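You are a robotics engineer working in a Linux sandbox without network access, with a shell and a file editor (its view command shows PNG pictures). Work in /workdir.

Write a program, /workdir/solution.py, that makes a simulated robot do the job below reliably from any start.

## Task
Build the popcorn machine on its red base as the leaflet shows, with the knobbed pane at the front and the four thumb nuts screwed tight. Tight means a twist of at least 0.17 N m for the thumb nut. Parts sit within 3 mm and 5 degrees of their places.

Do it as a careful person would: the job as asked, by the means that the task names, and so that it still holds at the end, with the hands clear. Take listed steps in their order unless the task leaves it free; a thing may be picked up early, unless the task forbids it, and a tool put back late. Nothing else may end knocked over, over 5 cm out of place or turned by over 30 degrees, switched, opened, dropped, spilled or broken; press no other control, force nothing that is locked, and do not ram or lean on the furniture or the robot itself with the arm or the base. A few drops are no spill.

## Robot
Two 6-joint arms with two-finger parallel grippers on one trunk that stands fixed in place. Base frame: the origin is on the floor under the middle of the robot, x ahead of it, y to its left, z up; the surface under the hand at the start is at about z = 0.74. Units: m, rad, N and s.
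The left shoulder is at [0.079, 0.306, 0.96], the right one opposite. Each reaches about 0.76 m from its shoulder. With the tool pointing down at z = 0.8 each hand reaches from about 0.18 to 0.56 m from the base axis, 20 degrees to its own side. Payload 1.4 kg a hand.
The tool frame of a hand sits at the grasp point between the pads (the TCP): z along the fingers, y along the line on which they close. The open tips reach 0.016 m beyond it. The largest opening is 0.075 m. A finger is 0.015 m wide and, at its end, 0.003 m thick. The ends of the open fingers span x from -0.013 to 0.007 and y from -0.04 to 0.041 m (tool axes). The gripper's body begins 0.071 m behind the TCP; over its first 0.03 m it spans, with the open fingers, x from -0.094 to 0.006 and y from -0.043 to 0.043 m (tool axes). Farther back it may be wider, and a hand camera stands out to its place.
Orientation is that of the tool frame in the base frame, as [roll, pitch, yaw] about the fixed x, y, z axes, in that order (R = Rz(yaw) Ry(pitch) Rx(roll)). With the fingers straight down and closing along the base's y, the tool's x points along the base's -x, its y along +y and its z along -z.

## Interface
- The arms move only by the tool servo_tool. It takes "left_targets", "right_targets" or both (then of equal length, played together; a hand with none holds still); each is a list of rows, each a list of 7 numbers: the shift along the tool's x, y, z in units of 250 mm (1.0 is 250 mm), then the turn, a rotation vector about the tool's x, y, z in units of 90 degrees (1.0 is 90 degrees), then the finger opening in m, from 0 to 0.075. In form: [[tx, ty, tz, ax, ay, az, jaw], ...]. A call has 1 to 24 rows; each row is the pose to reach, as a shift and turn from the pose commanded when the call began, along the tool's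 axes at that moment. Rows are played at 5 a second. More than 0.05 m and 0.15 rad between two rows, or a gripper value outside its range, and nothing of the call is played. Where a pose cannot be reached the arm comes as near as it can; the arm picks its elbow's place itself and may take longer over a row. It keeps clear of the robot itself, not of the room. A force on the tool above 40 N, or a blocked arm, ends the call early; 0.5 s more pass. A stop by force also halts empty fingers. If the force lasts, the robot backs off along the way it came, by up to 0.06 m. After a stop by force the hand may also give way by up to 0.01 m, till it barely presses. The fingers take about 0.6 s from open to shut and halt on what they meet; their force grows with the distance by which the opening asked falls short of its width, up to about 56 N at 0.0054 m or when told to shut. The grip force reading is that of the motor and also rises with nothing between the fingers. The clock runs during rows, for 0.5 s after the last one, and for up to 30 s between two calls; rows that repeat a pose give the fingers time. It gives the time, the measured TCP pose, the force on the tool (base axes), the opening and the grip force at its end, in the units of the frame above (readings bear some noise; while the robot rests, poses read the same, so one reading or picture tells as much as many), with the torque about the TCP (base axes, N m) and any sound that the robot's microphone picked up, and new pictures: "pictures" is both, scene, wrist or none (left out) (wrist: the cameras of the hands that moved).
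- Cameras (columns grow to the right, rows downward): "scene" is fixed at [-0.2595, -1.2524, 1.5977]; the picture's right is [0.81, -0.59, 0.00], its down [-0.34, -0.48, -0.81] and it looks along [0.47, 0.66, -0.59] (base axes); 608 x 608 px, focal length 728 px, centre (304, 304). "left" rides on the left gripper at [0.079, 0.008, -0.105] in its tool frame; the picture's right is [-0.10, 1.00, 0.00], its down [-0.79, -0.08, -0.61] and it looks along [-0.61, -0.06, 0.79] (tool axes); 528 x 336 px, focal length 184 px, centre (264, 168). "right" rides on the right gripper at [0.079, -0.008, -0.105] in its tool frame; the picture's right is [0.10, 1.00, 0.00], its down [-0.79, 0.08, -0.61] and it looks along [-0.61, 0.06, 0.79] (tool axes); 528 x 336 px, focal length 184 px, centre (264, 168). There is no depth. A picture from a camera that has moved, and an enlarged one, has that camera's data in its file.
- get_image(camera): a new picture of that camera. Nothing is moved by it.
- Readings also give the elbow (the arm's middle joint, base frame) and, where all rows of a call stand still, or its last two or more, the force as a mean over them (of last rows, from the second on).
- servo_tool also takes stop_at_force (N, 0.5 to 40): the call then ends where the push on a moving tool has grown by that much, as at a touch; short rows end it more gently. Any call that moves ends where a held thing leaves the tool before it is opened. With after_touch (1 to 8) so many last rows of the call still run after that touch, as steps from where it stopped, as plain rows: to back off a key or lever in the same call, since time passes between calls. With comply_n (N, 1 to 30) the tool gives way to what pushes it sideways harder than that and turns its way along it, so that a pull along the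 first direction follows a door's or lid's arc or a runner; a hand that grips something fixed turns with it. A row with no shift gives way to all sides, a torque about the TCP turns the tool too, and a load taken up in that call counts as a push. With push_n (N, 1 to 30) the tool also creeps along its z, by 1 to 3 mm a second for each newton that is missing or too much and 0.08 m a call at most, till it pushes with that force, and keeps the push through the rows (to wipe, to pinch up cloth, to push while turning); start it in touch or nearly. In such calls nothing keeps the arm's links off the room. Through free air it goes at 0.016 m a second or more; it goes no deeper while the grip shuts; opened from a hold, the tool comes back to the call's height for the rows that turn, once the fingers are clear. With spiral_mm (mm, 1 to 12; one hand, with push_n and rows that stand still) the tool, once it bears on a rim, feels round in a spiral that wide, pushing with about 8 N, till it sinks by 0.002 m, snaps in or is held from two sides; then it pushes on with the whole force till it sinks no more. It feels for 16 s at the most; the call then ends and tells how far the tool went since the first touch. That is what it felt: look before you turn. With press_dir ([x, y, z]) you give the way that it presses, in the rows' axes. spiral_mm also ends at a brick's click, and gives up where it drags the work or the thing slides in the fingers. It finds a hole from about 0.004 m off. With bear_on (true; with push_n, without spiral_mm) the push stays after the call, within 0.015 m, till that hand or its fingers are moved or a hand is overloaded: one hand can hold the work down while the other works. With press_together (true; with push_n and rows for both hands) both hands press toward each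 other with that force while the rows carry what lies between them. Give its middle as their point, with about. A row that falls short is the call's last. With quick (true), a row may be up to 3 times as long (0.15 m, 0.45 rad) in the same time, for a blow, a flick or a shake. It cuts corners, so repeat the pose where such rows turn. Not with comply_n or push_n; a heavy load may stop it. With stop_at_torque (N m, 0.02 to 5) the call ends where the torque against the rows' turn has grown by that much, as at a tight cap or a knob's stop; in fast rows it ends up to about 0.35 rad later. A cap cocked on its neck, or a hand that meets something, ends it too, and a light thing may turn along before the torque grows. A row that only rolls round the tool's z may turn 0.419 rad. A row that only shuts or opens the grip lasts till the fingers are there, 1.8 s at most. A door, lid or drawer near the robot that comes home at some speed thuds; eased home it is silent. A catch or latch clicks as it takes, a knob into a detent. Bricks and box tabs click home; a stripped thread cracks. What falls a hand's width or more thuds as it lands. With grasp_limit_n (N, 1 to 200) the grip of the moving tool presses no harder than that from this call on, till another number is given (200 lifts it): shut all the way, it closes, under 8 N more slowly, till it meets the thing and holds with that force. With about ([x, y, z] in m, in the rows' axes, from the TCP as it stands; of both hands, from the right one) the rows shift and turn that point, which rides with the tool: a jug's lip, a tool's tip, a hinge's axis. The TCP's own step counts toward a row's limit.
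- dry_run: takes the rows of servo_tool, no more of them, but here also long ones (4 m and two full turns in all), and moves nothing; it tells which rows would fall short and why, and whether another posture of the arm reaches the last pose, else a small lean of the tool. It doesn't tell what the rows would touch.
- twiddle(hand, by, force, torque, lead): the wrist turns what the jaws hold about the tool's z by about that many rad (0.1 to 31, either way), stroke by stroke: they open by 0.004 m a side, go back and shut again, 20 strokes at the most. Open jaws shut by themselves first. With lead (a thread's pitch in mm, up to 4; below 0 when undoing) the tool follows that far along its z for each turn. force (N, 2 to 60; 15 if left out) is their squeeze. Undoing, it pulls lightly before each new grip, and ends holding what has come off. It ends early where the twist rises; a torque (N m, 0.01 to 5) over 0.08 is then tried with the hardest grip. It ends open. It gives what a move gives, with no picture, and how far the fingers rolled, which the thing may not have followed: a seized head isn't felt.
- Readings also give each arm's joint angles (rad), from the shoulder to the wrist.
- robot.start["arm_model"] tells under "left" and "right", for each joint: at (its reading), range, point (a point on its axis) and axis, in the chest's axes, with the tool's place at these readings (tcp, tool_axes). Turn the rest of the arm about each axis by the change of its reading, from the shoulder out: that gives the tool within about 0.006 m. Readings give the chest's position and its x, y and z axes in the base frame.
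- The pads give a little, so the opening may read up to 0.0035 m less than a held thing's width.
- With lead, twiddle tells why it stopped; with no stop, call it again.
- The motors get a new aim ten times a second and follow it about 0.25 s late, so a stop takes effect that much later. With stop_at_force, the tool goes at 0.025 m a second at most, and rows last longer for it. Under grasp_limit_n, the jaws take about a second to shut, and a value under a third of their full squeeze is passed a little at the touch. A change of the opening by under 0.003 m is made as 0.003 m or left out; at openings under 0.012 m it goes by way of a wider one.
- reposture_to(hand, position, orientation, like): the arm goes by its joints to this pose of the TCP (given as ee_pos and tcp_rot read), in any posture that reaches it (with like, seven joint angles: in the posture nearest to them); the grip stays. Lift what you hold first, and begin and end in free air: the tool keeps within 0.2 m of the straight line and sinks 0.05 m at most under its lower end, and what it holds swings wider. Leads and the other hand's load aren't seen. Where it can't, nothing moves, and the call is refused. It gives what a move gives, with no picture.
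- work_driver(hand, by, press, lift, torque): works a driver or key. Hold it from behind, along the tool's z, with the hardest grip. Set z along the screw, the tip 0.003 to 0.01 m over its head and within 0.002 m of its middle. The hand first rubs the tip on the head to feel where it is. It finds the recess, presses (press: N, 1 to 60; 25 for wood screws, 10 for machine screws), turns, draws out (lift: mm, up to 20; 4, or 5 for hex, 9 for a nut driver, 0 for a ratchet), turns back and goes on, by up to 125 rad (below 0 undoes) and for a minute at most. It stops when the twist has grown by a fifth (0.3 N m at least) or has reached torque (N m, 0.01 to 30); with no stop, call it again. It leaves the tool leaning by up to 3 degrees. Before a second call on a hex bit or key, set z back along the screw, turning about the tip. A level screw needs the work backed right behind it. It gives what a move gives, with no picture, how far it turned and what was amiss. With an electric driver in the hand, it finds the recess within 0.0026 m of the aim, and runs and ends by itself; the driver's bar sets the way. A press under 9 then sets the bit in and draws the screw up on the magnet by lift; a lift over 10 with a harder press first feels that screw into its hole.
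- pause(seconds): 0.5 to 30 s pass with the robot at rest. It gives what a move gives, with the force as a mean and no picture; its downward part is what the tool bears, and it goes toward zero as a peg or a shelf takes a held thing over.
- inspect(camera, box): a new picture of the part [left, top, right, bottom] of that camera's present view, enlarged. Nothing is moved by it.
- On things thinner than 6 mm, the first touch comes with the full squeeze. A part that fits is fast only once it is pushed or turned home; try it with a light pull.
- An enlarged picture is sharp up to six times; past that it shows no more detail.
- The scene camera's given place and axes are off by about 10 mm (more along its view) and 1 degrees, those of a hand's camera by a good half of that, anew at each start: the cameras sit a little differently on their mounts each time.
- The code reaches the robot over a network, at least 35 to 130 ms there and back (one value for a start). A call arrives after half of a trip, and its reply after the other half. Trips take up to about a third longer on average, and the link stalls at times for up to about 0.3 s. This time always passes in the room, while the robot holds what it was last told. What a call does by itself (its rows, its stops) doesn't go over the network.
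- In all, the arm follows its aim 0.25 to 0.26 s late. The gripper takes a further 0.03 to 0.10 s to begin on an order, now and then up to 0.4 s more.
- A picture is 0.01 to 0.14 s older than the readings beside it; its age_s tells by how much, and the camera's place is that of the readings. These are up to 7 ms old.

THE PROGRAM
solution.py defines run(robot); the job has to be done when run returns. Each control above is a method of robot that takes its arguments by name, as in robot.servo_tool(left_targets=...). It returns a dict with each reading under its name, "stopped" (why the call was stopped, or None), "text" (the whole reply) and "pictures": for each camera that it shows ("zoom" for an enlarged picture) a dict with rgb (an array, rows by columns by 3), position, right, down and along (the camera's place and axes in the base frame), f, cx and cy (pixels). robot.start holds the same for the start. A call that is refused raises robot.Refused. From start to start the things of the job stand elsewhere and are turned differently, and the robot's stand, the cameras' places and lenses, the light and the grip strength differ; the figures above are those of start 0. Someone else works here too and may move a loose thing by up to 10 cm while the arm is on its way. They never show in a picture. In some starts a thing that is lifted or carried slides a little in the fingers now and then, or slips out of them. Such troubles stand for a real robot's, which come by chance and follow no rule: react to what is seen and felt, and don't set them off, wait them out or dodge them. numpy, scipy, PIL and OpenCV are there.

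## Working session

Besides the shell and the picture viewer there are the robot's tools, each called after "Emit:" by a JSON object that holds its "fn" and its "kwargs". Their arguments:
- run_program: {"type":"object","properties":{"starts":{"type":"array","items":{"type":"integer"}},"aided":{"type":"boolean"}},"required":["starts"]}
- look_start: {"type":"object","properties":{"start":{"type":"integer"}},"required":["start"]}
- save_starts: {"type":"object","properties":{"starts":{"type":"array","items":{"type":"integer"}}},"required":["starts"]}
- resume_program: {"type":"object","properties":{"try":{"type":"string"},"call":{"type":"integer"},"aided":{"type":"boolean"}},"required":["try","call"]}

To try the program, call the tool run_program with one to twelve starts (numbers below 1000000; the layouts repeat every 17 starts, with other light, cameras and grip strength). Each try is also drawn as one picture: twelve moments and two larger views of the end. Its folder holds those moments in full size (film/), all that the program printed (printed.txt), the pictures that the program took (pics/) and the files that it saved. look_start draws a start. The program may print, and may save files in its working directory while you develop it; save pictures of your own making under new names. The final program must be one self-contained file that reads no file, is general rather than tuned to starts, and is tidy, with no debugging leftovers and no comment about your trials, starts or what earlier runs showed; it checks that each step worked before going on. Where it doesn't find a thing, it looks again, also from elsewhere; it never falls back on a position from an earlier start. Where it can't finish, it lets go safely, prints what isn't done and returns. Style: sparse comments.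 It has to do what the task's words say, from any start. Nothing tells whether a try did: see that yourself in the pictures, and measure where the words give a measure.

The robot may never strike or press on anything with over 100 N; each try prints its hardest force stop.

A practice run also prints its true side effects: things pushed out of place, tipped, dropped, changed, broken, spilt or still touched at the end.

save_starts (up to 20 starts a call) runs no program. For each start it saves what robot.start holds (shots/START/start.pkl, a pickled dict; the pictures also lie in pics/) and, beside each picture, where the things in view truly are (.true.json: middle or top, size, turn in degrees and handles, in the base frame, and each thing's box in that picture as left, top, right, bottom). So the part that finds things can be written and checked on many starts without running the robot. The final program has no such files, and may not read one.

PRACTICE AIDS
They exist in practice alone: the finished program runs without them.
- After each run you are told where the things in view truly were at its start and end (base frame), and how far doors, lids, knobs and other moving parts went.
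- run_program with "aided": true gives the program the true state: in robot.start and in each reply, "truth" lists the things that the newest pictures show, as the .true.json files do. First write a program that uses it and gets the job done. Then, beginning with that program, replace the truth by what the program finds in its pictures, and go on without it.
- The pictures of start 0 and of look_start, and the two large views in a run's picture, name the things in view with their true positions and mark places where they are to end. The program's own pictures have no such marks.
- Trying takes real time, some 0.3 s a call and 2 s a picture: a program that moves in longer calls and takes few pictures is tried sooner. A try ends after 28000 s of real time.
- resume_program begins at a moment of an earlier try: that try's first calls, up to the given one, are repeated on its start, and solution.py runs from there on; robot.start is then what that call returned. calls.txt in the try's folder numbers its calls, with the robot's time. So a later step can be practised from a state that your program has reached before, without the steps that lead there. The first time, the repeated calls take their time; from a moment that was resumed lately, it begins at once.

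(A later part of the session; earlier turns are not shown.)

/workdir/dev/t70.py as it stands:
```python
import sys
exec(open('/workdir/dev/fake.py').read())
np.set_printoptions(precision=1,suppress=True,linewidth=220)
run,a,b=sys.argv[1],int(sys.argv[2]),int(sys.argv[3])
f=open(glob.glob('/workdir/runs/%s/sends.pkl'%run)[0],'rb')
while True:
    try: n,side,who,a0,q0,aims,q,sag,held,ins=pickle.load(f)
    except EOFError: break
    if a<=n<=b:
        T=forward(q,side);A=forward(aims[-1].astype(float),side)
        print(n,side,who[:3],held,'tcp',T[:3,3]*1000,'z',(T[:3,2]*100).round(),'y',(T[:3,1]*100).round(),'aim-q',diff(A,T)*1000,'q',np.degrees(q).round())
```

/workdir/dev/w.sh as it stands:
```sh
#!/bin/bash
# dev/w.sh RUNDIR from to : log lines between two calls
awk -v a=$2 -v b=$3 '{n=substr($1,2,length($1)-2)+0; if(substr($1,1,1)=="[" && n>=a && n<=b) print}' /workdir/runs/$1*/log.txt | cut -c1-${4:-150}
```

View /workdir/tmp/x.png

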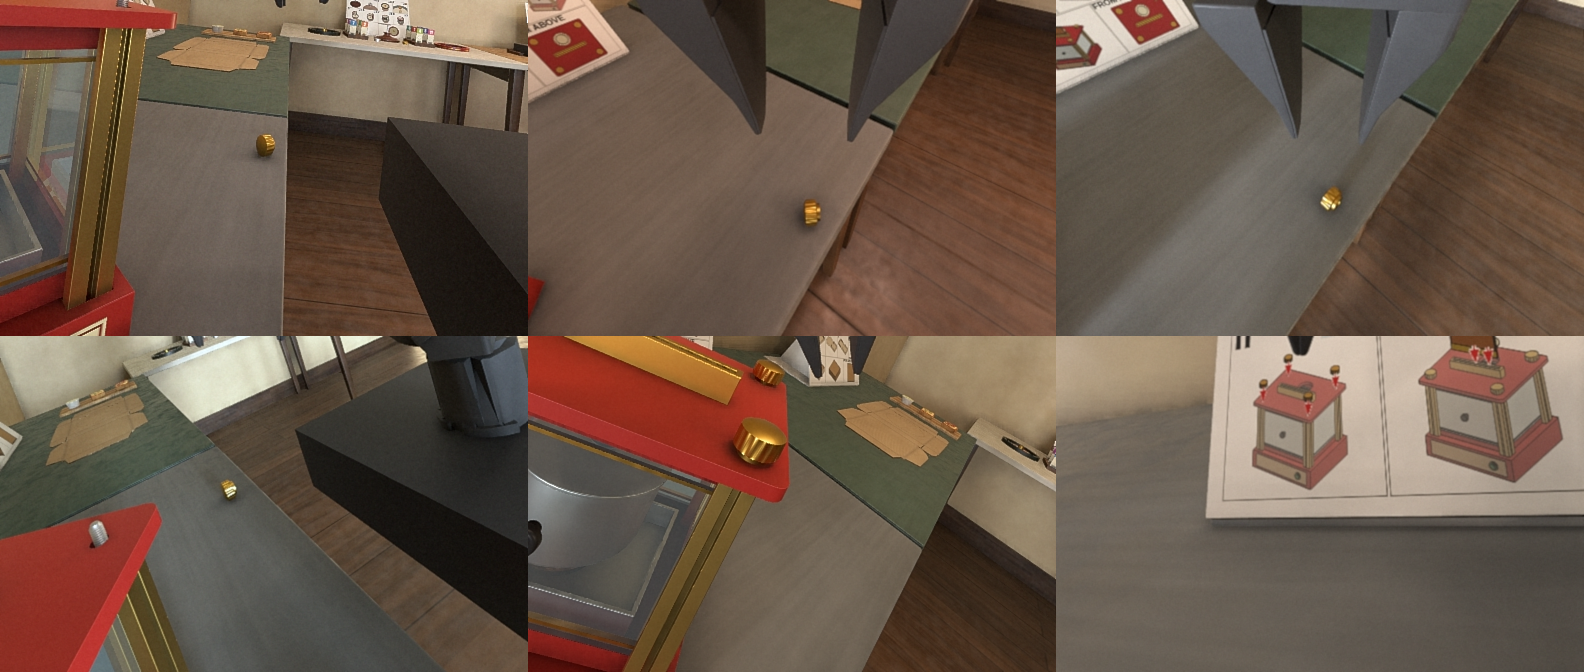

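```bash
cd /workdir && cat dev/t61.py; dev/w.sh 034_start38 1700 1731 170 | sed 's/np.float64//g;s/array//g'; python dev/t70.py 034_start38 1706 1716 | cut -c1-150; python - <<'E'
import cv2,numpy as np,glob
d='/workdir/runs/034_start38/'
ims=[cv2.imread(d+f) for f in('trouble_1714.jpg','after_19.jpg')]+[np.pad(cv2.imread(d+'lost_1721.png'),((0,608-336),(0,0),(0,0)))]
cv2.imwrite('/workdir/tmp/x.png',np.hstack(ims))
E
```

```text
import sys;sys.path.insert(0,'/workdir/dev')
from fake import *
np.set_printoptions(precision=1,suppress=True)
import fake;fake.log=lambda *a:print('  ',[r[0] for r in a[2]],end='')
Picture.place=lambda s:None
def test(run,k):
    name,T,prior,score,views=loadfit(run,k);p=views[0][1]
    if T[2,3]>.77: return
    th=Thing('nut',KINDS['nut'].shape,T);th.kind=KINDS['nut']
    w=types.SimpleNamespace(table=.74,things=[th],screens=lambda *a:[])
    t0=time.time();print(run,k,name,score.round(2) if score else 0,'dist %.2f px/mm %.1f'%(norm(p.T[:3,3]-T[:3,3]),p.f/norm(p.T[:3,3]-T[:3,3])/1000));Survey(w,[p]).locate(th);print('     -> zz %.2f  %.1fs'%(th.pose()[2,2],time.time()-t0))
for k in (954,955,956,1161): test('033_start12',k)
import re
for r in ('033_start0','033_start2','033_start5','033_start7','033_start14','033_start16'):
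    ks=[l.split()[2].split('_')[1] for l in open('runs/%s/log.txt'%r) if re.search(r'fit \S+ nut/',l)]
    for k in ks[:1]: test(r,k)
[1701] locate cup [((0.72), ([1.1, 1.7, 0.6])), ((0.09), ([-28.2,  19.3,  22. ])), ((0.05), ([ 54.8, -41.3,  34.1]))]
[1701] direct cup 0.88
[1705]    fit 1705_553 cup/r 0.68 0.83 [-1.7 -1.9  1.4 -1.2  0.2  4.4]
[1708]    fit 1708_554 cup/r 0.65 0.84 [-0.2  0.9 -0.7 -0.4  0.3  0. ]
[1710] gap cup 39.0
[1713]    fit 1713_555 cup/r 0.55 0.59 [ 0.5  0.   0.2 -0.4  1.3 -0.1]
[1714]   ! servo_tool {'stopped': 'stopped in row 5 (right hand): the held thing left the tool; the commanded pose is now the measured one'}
[1715] CHECKPOINT trouble_1715 time 2999
[1715] TROUBLE the cup is not where it was persist>install>seat>approach>travel>glide>send>send:747
[1719] view right 0.26 0.41 0.0 0.0
[1722]    fit 1722_556 cup/r 0.00 0.18 [ -9.9   1.5   5.9  -0.6  18.3 162.9]
[1723] view left 0.62 0.95 0.12 0.0
[1727]    fit 1727_557 cup/l 0.00 0.43 [  2.8  13.8  -2.7  -3.5  -0.6 -70.3]
[1729] locate cup [((0.32), ([276.8, 309.1,   0.1])), ((0.23), ([275.3, 288.5,  21.3])), ((0.31), ([246.5, 303.5,  38.9]))]
[1729] view right 0.2 0.89 0.0 0.0
[1731] locate cup [((0.1), ([ 6.1, -1.2, -0.1])), ((0.13), ([  5. , -85.4,  18.2])), ((0.42), ([22.4, 85.4, 31.6]))]
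1706 -1 ['steer', 'line', 'reach'] None tcp [ 432.8 -704.3  813.8] z [ 30. -47. -83.] y [88. 48.  4.] aim-q [ 1.6 -4.2 -3.6 -4.5 -0.5  7.5] q [-47.  4
1707 -1 ['steer', 'line', 'reach'] None tcp [ 435.7 -706.5  810.1] z [ 30. -48. -83.] y [87. 48.  4.] aim-q [ 1.4  1.1 -4.8 -2.  11.1  8.9] q [-46.  5
1709 -1 ['steer', 'line', 'reach'] None tcp [ 437.3 -711.2  792. ] z [ 30. -47. -83.] y [87. 49.  4.] aim-q [ 0.4 -3.1 -4.2  2.2  0.9 -0. ] q [-47.  5
1710 -1 ['grip', 'grasp', 'pick'] None tcp [ 439.2 -713.5  792.5] z [ 30. -48. -83.] y [87. 49.  4.] aim-q [-1.5 -0.7 -4.6  5.1  2.7  2.1] q [-47.  53
1711 -1 ['steer', 'line', 'reach'] cup tcp [ 437.5 -711.7  825.9] z [ 29. -47. -84.] y [87. 49.  3.] aim-q [  3.8  -3.8  15.4 -20.1 -20.1  -3.6] q [-4
1712 -1 ['steer', 'line', 'reach'] cup tcp [ 440.2 -712.3  831. ] z [ 30. -47. -83.] y [87. 49.  4.] aim-q [  1.3  -3.   12.6 -14.7 -19.5  -9.6] q [-4
1714 -1 ['glide', 'travel', 'approach'] None tcp [ 410.7 -719.9  922. ] z [ 27. -49. -83.] y [90. 43.  4.] aim-q [ 45.2 355.5  88.7 -13.1  -1.3 931.1]
```

View /workdir/tmp/x.png

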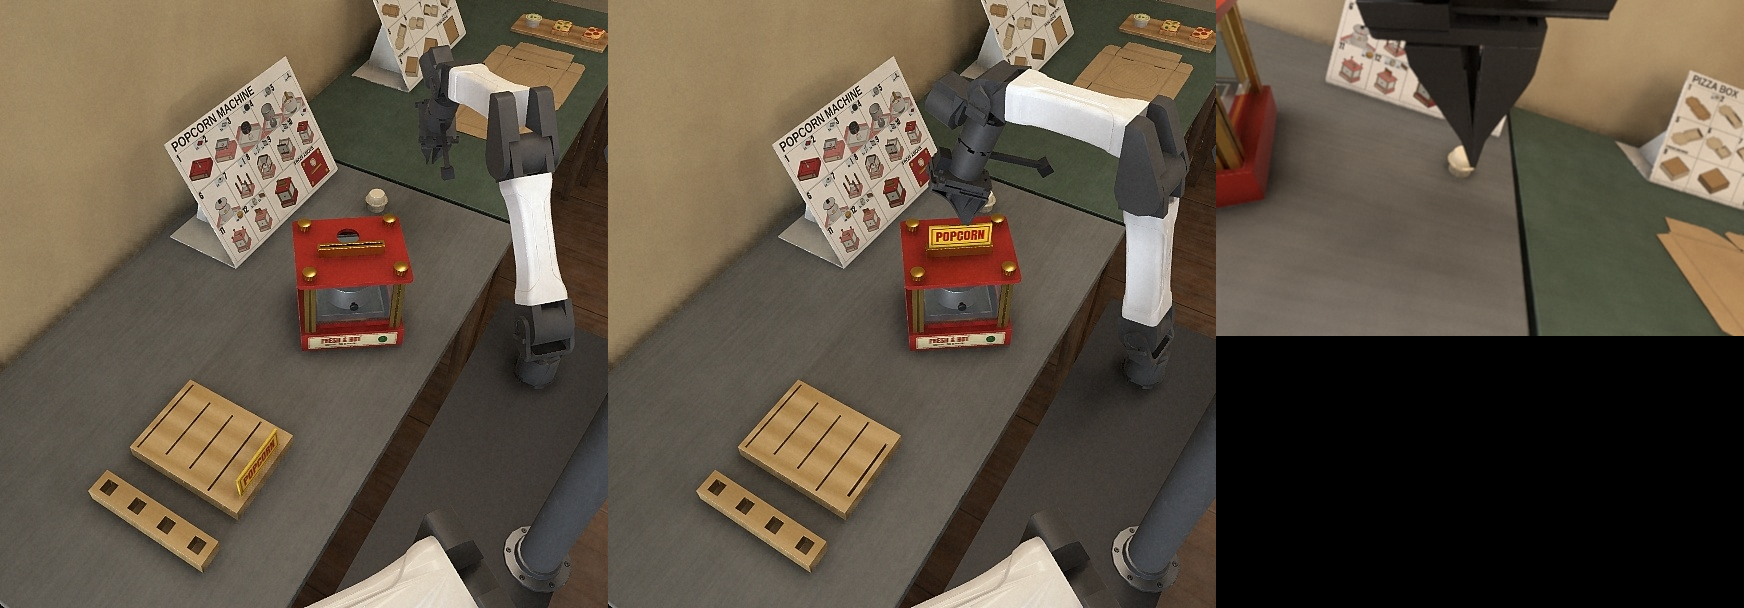

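```bash
cd /workdir && grep -a "  ! \|REFUSED" runs/034_start*/log.txt | grep -v start28 | sed 's/runs.034_//;s/.log.txt//;s/; the commanded pose is now the measured one//' | cut -c1-230; python dev/t70.py 034_start30 526 534 | cut -c1-170;  python dev/t70.py 034_start37 706 713 | cut -c1-170; python dev/t70.py 034_start37 1270 1279 | cut -c1-170
```

```text
start23:[1124]   ! servo_tool {'stopped': 'stopped in row 4 (right hand): the torque grew by the amount asked'}
start23:[1153]   ! servo_tool {'stopped': 'stopped in row 11 (right hand): the held thing left the tool'}
start23:[1171]   ! servo_tool {'right hand out of reach, approached as far as the arm can': "row 1 (row 1: the arm can't take that pose from this posture; short by 0.0 m and 0.052 rad)"}
start23:[1291]   ! servo_tool {'stopped': 'stopped in row 18 (right hand): the torque grew by the amount asked'}
start23:[1441]   ! servo_tool {'stopped': 'stopped in row 19 (right hand): the torque grew by the amount asked'}
start23:[1598]   ! servo_tool {'stopped': 'stopped in row 3 (right hand): the torque grew by the amount asked'}
start25:[958]   ! servo_tool {'stopped': 'stopped in row 3 (right hand): the torque grew by the amount asked'}
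start25:[1116]   ! servo_tool {'stopped': 'stopped in row 18 (right hand): the torque grew by the amount asked'}
start25:[1258]   ! servo_tool {'stopped': 'stopped in row 17 (right hand): the torque grew by the amount asked'}
start26:[1153]   ! servo_tool {'stopped': 'stopped in row 13 (right hand): the held thing left the tool'}
start26:[1186]   ! servo_tool {'stopped': 'stopped in row 2 (right hand): the held thing left the tool'}
start26:[1191]   ! servo_tool {'stopped': 'stopped in row 3 (right hand): the torque grew by the amount asked'}
start26:[1321]   ! servo_tool {'stopped': 'stopped in row 11 (right hand): the torque grew by the amount asked'}
start26:[1478]   ! servo_tool {'stopped': 'stopped in row 9 (right hand): the torque grew by the amount asked'}
start26:[1651]   ! servo_tool {'stopped': 'stopped in row 20 (right hand): the torque grew by the amount asked'}
start27:[1078]   ! servo_tool {'stopped': 'stopped in row 6 (right hand): the torque grew by the amount asked'}
start27:[1204]   ! servo_tool {'stopped': 'stopped in row 19 (right hand): the torque grew by the amount asked'}
start27:[1343]   ! servo_tool {'stopped': 'stopped in row 3 (right hand): the torque grew by the amount asked'}
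start27:[1483]   ! servo_tool {'stopped': 'stopped in row 4 (right hand): the torque grew by the amount asked'}
start29:[558]   ! servo_tool {'stopped': 'stopped in row 24 (left hand): the held thing left the tool', 'heard': 'thud'}
start30:[530]   ! servo_tool {'right hand out of reach, approached as far as the arm can': "row 17 (row 17: the arm can't take that pose from this posture; short by 0.032 m and 0.07 rad)"}
start30:[1050]   ! servo_tool {'stopped': 'stopped in row 11 (right hand): the torque grew by the amount asked'}
start30:[1181]   ! servo_tool {'stopped': 'stopped in row 17 (right hand): the torque grew by the amount asked'}
start30:[1327]   ! servo_tool {'stopped': 'stopped in row 15 (right hand): the torque grew by the amount asked'}
start30:[1472]   ! servo_tool {'stopped': 'stopped in row 15 (right hand): the torque grew by the amount asked'}
start31:[1489]   ! servo_tool {'stopped': 'stopped in row 3 (right hand): the torque grew by the amount asked'}
start31:[1644]   ! servo_tool {'stopped': 'stopped in row 15 (right hand): the torque grew by the amount asked'}
start31:[1784]   ! servo_tool {'stopped': 'stopped in row 16 (right hand): the torque grew by the amount asked'}
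start31:[1922]   ! servo_tool {'stopped': 'stopped in row 17 (right hand): the torque grew by the amount asked'}
start31:[2723]   ! servo_tool {'stopped': "stopped in row 2 (right hand): the force on the tool changed by as much as was asked; the commanded pose now lies on the row's line, as far along as the tool got"}
start32:[951]   ! servo_tool {'stopped': 'stopped in row 9 (right hand): the torque grew by the amount asked'}
start32:[1096]   ! servo_tool {'stopped': 'stopped in row 16 (right hand): the torque grew by the amount asked'}
start32:[1220]   ! servo_tool {'stopped': 'stopped in row 17 (right hand): the torque grew by the amount asked'}
start32:[1378]   ! servo_tool {'stopped': 'stopped in row 22 (right hand): the torque grew by the amount asked'}
start35:[661]   ! servo_tool {'stopped': 'stopped in row 5 (right hand): the held thing left the tool'}
start35:[1109]   ! servo_tool {'stopped': 'stopped in row 6 (right hand): the held thing left the tool', 'heard': 'thud'}
start35:[1236]   ! servo_tool {'stopped': 'stopped in row 3 (right hand): the torque grew by the amount asked'}
start35:[1367]   ! servo_tool {'stopped': 'stopped in row 20 (right hand): the torque grew by the amount asked'}
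start35:[1494]   ! servo_tool {'stopped': 'stopped in row 16 (right hand): the torque grew by the amount asked'}
start35:[1663]   ! servo_tool {'stopped': 'stopped in row 17 (right hand): the torque grew by the amount asked'}
start37:[710]   ! servo_tool {'right hand out of reach, approached as far as the arm can': "row 14 (row 14: the arm can't take that pose from this posture; short by 0.035 m and 0.105 rad)"}
start37:[1248]   ! servo_tool {'stopped': 'stopped in row 4 (right hand): the torque grew by the amount asked'}
start37:[1275]   ! servo_tool {'right hand out of reach, approached as far as the arm can': "row 23 (row 23: the arm would meet the robot's body; short by 0.009 m and 0.0 rad)"}
start38:[982]   ! servo_tool {'stopped': 'stopped in row 16 (right hand): the held thing left the tool'}
start38:[997]   ! servo_tool {'stopped': 'stopped in row 2 (right hand): the held thing left the tool'}
start38:[1004]   ! servo_tool {'stopped': 'stopped in row 3 (right hand): the torque grew by the amount asked'}
start38:[1024]   ! servo_tool {'stopped': 'stopped in row 2 (right hand): the held thing left the tool'}
start38:[1029]   ! servo_tool {'stopped': 'stopped in row 6 (right hand): the held thing left the tool'}
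start38:[1046]   ! servo_tool {'stopped': 'stopped in row 2 (right hand): the held thing left the tool'}
start38:[1051]   ! servo_tool {'stopped': 'stopped in row 7 (right hand): the held thing left the tool'}
start38:[1074]   ! servo_tool {'stopped': 'stopped in row 2 (right hand): the held thing left the tool'}
start38:[1079]   ! servo_tool {'stopped': 'stopped in row 3 (right hand): the torque grew by the amount asked'}
start38:[1103]   ! servo_tool {'stopped': 'stopped in row 2 (right hand): the held thing left the tool'}
start38:[1108]   ! servo_tool {'stopped': 'stopped in row 6 (right hand): the held thing left the tool'}
start38:[1132]   ! servo_tool {'stopped': 'stopped in row 2 (right hand): the held thing left the tool'}
start38:[1137]   ! servo_tool {'stopped': 'stopped in row 5 (right hand): the held thing left the tool'}
start38:[1154]   ! servo_tool {'stopped': 'stopped in row 2 (right hand): the held thing left the tool'}
start38:[1165]   ! servo_tool {'stopped': 'stopped in row 4 (right hand): the held thing left the tool'}
start38:[1184]   ! servo_tool {'stopped': 'stopped in row 2 (right hand): the held thing left the tool'}
start38:[1189]   ! servo_tool {'stopped': 'stopped in row 3 (right hand): the torque grew by the amount asked'}
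start38:[1224]   ! servo_tool {'stopped': 'stopped in row 2 (right hand): the held thing left the tool'}
start38:[1229]   ! servo_tool {'stopped': 'stopped in row 3 (right hand): the torque grew by the amount asked'}
start38:[1354]   ! servo_tool {'stopped': 'stopped in row 16 (right hand): the torque grew by the amount asked'}
start38:[1482]   ! servo_tool {'stopped': 'stopped in row 16 (right hand): the torque grew by the amount asked'}
start38:[1610]   ! servo_tool {'stopped': 'stopped in row 18 (right hand): the torque grew by the amount asked'}
start38:[1714]   ! servo_tool {'stopped': 'stopped in row 5 (right hand): the held thing left the tool'}
528 1 ['glide', 'travel', 'rest'] None tcp [ 183.4  501.5 1064. ] z [ 25.  42. -87.] y [-86.  51.  -0.] aim-q [-3.4 -1.5 -4.  -5.   5.3 -0.8] q [ 59. -22. 105.  68.  -0. 
530 -1 ['glide', 'travel', 'rest'] None tcp [ 164.7 -435.2 1404.8] z [ 55. -82.  16.] y [77. 57. 28.] aim-q [  15.3  -64.8 -344.8  885.8  886.4   93.8] q [-17. -40.  71. 
533 -1 ['glide', 'travel', 'rest'] None tcp [ 182.1 -499.9 1064.2] z [ 25. -43. -87.] y [86. 51. -1.] aim-q [-2.1 -0.1 -4.2 23.5  7.8  5.6] q [-58. -23. 106.  67.   1.   
534 1 ['glide', 'travel', 'grasp'] None tcp [520.5 253.1 913.2] z [ 77.  -2. -64.] y [  1. 100.  -2.] aim-q [ 5.2  1.8 -2.6  2.  -3.4 -1.1] q [ -7.  14. 117.  -1.  -4.  -
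708 1 ['glide', 'travel', 'rest'] None tcp [ 183.5  500.5 1058.5] z [ 25.  41. -88.] y [-85.  53.   0.] aim-q [-3.5 -0.5  1.5 -1.3  0.1 12.8] q [ 58. -22. 106.  67.   0. 
710 -1 ['glide', 'travel', 'view'] None tcp [ 242.9 -295.9 1299.4] z [99. -9.  5.] y [ 4. 81. 59.] aim-q [ 136.7  353.8 -365.9 -584.3 1155.7  575.5] q [-27. -55. 102.  40
713 -1 ['glide', 'travel', 'view'] None tcp [369.6  37.3 959.5] z [ 36.  19. -91.] y [-17.  97.  14.] aim-q [ -2.8   2.9  -4.1 -17.4  -0.4   7.6] q [47. 28. 76. 53.  8. 3
1270 -1 ['steer', 'wring', 'tighten'] None tcp [ 526.2 -193.6  952.3] z [ 30.  44. -84.] y [-84.  55.  -1.] aim-q [ -3.1  -0.8  -1.3 -12.1  12.3 -37. ] q [  8.  32.  72. 
1271 -1 ['steer', 'wring', 'tighten'] None tcp [ 526.3 -193.6  952.3] z [ 30.  44. -85.] y [-83.  55.  -1.] aim-q [ -3.3  -0.8  -1.3  -9.   11.1 -43.6] q [  8.  32.  72. 
1272 -1 ['grip', 'tighten', 'install'] None tcp [ 525.5 -194.8  951.7] z [ 31.  43. -85.] y [-81.  58.  -0.] aim-q [-2.5  0.5 -0.7 -6.1 -2.7 -9.5] q [  8.  32.  72.  53. 
1273 -1 ['steer', 'line', 'tighten'] None tcp [ 524.6 -194.8  979.4] z [ 31.  43. -85.] y [-81.  58.  -0.] aim-q [ 0.5 -1.8 -2.6 -4.3 12.7  3.2] q [  8.  32.  65.  59. -2
1275 -1 ['glide', 'travel', 'grasp'] None tcp [248.5  -6.5 813.3] z [ 35.  63. -69.] y [-87.  50.   1.] aim-q [ -5.8   1.5 -13.6   1.4   9.4  -3. ] q [ 56.  10. 150. -26.
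1278 -1 ['glide', 'travel', 'rest'] None tcp [ 179.3 -500.5 1059.3] z [ 24. -40. -88.] y [85. 52. -0.] aim-q [-0.2  0.5 -1.3 -5.3 -5.2 -2.6] q [-59. -22. 105.  68.  -0.  
```

```bash
cd /workdir && dev/w.sh 034_start31 1180 1300 150 | grep -v "CHECKP\| fit \|sight" | sed 's/array//g' | head -60
```

```text
[1183]    leans [([-1.1,  0.6]), ([-1.1,  0.8]), ([-0.4,  0.7]), ([0.8, 0.7])]
[1183] hover [-0.9  1.6 -0.4  5.7 -5.3  6.1]
[1188]    leans [([-0.7,  0.1]), ([-0.9,  0.8]), ([-0.4,  0.7]), ([1. , 0.6])]
[1188] hover [ 0.4  0.8  2.6  2.5 -3.1 -3.4]
[1189]   settle 3 -2.3 [ 1.4  0.   1.2 -1.8 -9.7  0.9] [ 1.   0.5 -5.3]
[1190]   settle 4 -2.1 [ 1.7 -2.1  0.6 -6.7 -9.5 -4.7] [ 0.3 -0.  -2.4]
[1191]   settle 5 -2.2 [ 1.9 -2.   0.5 -8.6 -9.6 -5. ] [ 0.4  0.  -2.9]
[1192]   settle 6 -1.6 [ 0.3 -1.8  0.5 -5.2 -6.4 -1.3] [ 0.5  0.4 -2.3]
[1193]   settle 7 -1.7 [ 0.1 -2.5  0.6 -5.2 -6.3  0.6] [ 0.1  0.5 -2.1]
[1200]    leans [([-0.4, -0.1]), ([-0.5,  0.7]), ([-0.2,  1. ]), ([1.2, 0.1])]
[1200] hover [ 1.3 -0.7  0.9  1.4 -2.6 -4.9]
[1201]   settle 3 -3.1 [  2.7  -0.4   1.9   0.8 -11.1  -4. ] [ 1.1  0.7 -7.2]
[1202]   settle 4 -2.6 [ 1.4 -2.5  1.1 -6.5 -9.5 -3.5] [ 0.3 -0.  -2.4]
[1203]   settle 5 -3.0 [ 0.5 -2.6  1.3 -8.5 -9.5 -1.6] [ 0.5 -0.  -2.6]
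[1204]   settle 6 -2.4 [-0.1 -0.9  1.1 -5.6 -7.9 -3.2] [ 0.6  0.4 -2.7]
[1205]   settle 7 -2.4 [-0.8 -1.6  1.2 -3.7 -8.7 -0.8] [ 0.   0.5 -1.8]
[1212]    leans [([-0.5, -0.3]), ([-0.3,  0.5]), ([-0.2,  1. ]), ([ 1.3, -0. ])]
[1212] hover [ 0.4 -0.2  0.1  1.6 -2.6 -1.3]
[1213]   settle 3 -3.0 [  2.5  -0.6   1.9  -0.9 -10.5  -3.5] [ 1.2  0.7 -7.1]
[1214]   settle 4 -2.9 [ 0.1 -2.5  1.3 -7.2 -9.6  0. ] [ 0.3 -0.1 -2. ]
[1215]   settle 5 -2.6 [ 0.9 -2.5  1.1 -7.9 -7.9 -6.4] [ 0.5 -0.1 -2.8]
[1216]   settle 6 -2.5 [-1.  -2.7  1.2 -4.5 -8.7  1.4] [ 0.4  0.4 -1.4]
[1217]   settle 7 -2.6 [-1.1 -2.4  1.1 -6.4 -8.9  0.2] [ 0.1  0.6 -1.6]
[1224]    leans [([-0.6, -0.6]), ([-0.1,  0.3]), ([-0.2,  1. ]), ([ 1.3, -0.3])]
[1224] hover [ 0.4 -0.6 -0.3 -0.2 -3.3 -1.7]
[1225]   settle 3 -2.8 [  1.5   0.7   1.7   1.8 -10.1  -2.5] [ 1.1  0.8 -6.5]
[1226]   settle 4 -2.4 [ 0.5 -2.   0.8 -8.2 -8.5 -1.5] [ 0.4 -0.1 -2.3]
[1227]   settle 5 -2.4 [-0.3 -1.5  0.9 -7.3 -8.4  1.9] [ 0.4 -0.1 -2.3]
[1228]   settle 6 -2.0 [-0.6 -1.   0.8 -5.6 -7.6  2.1] [ 0.5  0.4 -2.2]
[1229]   settle 7 -1.4 [-2.2  1.   0.9  3.7  1.4 -1.7] [-0.1 -0.1 -2.3]
[1232] TROUBLE the roof did not go in persist>install>seat:2191
[1233] direct roof 0.65
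[1236] view left 0.33 0.96 0.05 0.0
[1244]    leans [([-0.6, -0.6]), ([-0.2, -0.1]), ([-0.2,  1. ]), ([1.8, 0.1])]
[1244] hover [ 0.7 -0.3 -0.8 -6.3  2.7 -1.4]
[1249]    leans [([-0.6, -0.7]), ([-0.2, -0.4]), ([-0.2,  1. ]), ([2. , 0.2])]
[1249] hover [0.2 0.7 1.1 0.6 0.3 2.3]
[1250]   settle 3 -3.5 [ -0.1  -2.5   2.1   4.2 -11.2  -2. ] [ 0.7  0.3 -2.3]
[1251]   settle 4 -2.8 [  1.1  -4.6   1.1  -6.3 -11.    1.2] [ 0.2  0.  -1.4]
[1252]   settle 5 -2.5 [ 0.9 -4.2  1.  -5.3 -9.9 -0.9] [ 0.2 -0.  -1.5]
[1253]   settle 6 -2.5 [ 0.1 -3.6  1.2 -4.6 -9.1  1.3] [ 0.5  0.5 -1.6]
[1254]   settle 7 -2.6 [-1.3 -3.4  1.6 -0.4 -9.3 -2.1] [-0.2  0.4 -0.7]
[1261]    leans [([-0.4, -0.7]), ([-0. , -0.6]), ([-0.2,  1. ]), ([ 2. , -0.2])]
[1261] hover [ 1.1  0.8  2.3  7.8 -8.6 -3.5]
[1262]   settle 3 -2.9 [  1.1  -0.8   1.8  -1.1 -10.5   2.6] [ 1.   0.6 -6.2]
[1263]   settle 4 -2.9 [  1.4  -2.4   1.5  -5.  -10.2  -2.8] [ 0.3 -0.  -2.4]
[1264]   settle 5 -3.2 [  0.3  -1.6   1.4  -7.  -12.3   1.2] [ 0.4 -0.  -2.3]
[1265]   settle 6 -2.5 [ 0.4 -2.   1.4 -3.3 -8.3  0.5] [ 0.5  0.4 -2.5]
[1266]   settle 7 -2.7 [ 0.9 -2.8  1.6 -3.2 -8.4 -0.6] [ 0.1  0.6 -2.6]
[1273]    leans [([-0.4, -0.9]), ([ 0.2, -0.5]), ([-0.2,  1. ]), ([ 1.9, -0.4])]
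[1273] hover [-0.  -0.4 -0.1 -3.2 -0.7 -2.7]
[1274]   settle 3 -3.6 [  0.7  -1.1   1.8  -4.5 -13.5   1.9] [ 1.1  0.9 -4.6]
[1275]   settle 4 -3.3 [  1.3  -2.    1.5  -6.2 -13.   -0.1] [ 0.3  0.1 -2.3]
[1276]   settle 5 -3.2 [  0.3  -2.3   1.6  -6.2 -10.9  -0. ] [ 0.4 -0.1 -2.3]
[1277]   settle 6 -3.2 [ -0.1  -2.3   1.5  -6.2 -10.9   2. ] [ 0.4 -0.1 -2.3]
[1278]   settle 7 -2.8 [-1.7 -3.6  1.5 -4.6 -9.   3.2] [ 0.   0.5 -0.9]
[1285]    leans [([-0.2, -0.8]), ([ 0.2, -0.6]), ([-0.2,  1. ]), ([ 2. , -0.4])]
[1285] hover [-0.1 -0.9 -0.9 -1.9  3.2 -1.4]
[1286]   settle 3 -3.9 [  1.3  -0.3   2.3  -3.4 -12.6   1. ] [ 1.2  0.8 -6. ]
[1287]   settle 4 -3.6 [  2.   -1.7   2.   -3.4 -13.1  -5.9] [ 0.3  0.  -2.7]
```

```bash
cd /workdir && wc -l src/*.py
```

```text
   177 src/10_geometry.py
   255 src/20_shapes.py
   186 src/30_vision.py
   184 src/40_arm.py
   136 src/50_world.py
    52 src/60_survey.py
   102 src/62_search.py
    94 src/64_kinds.py
   169 src/70_scene.py
   198 src/74_handling.py
   300 src/76_moving.py
   208 src/78_assembly.py
   106 src/79_screwing.py
   189 src/80_job.py
  2356 total
```

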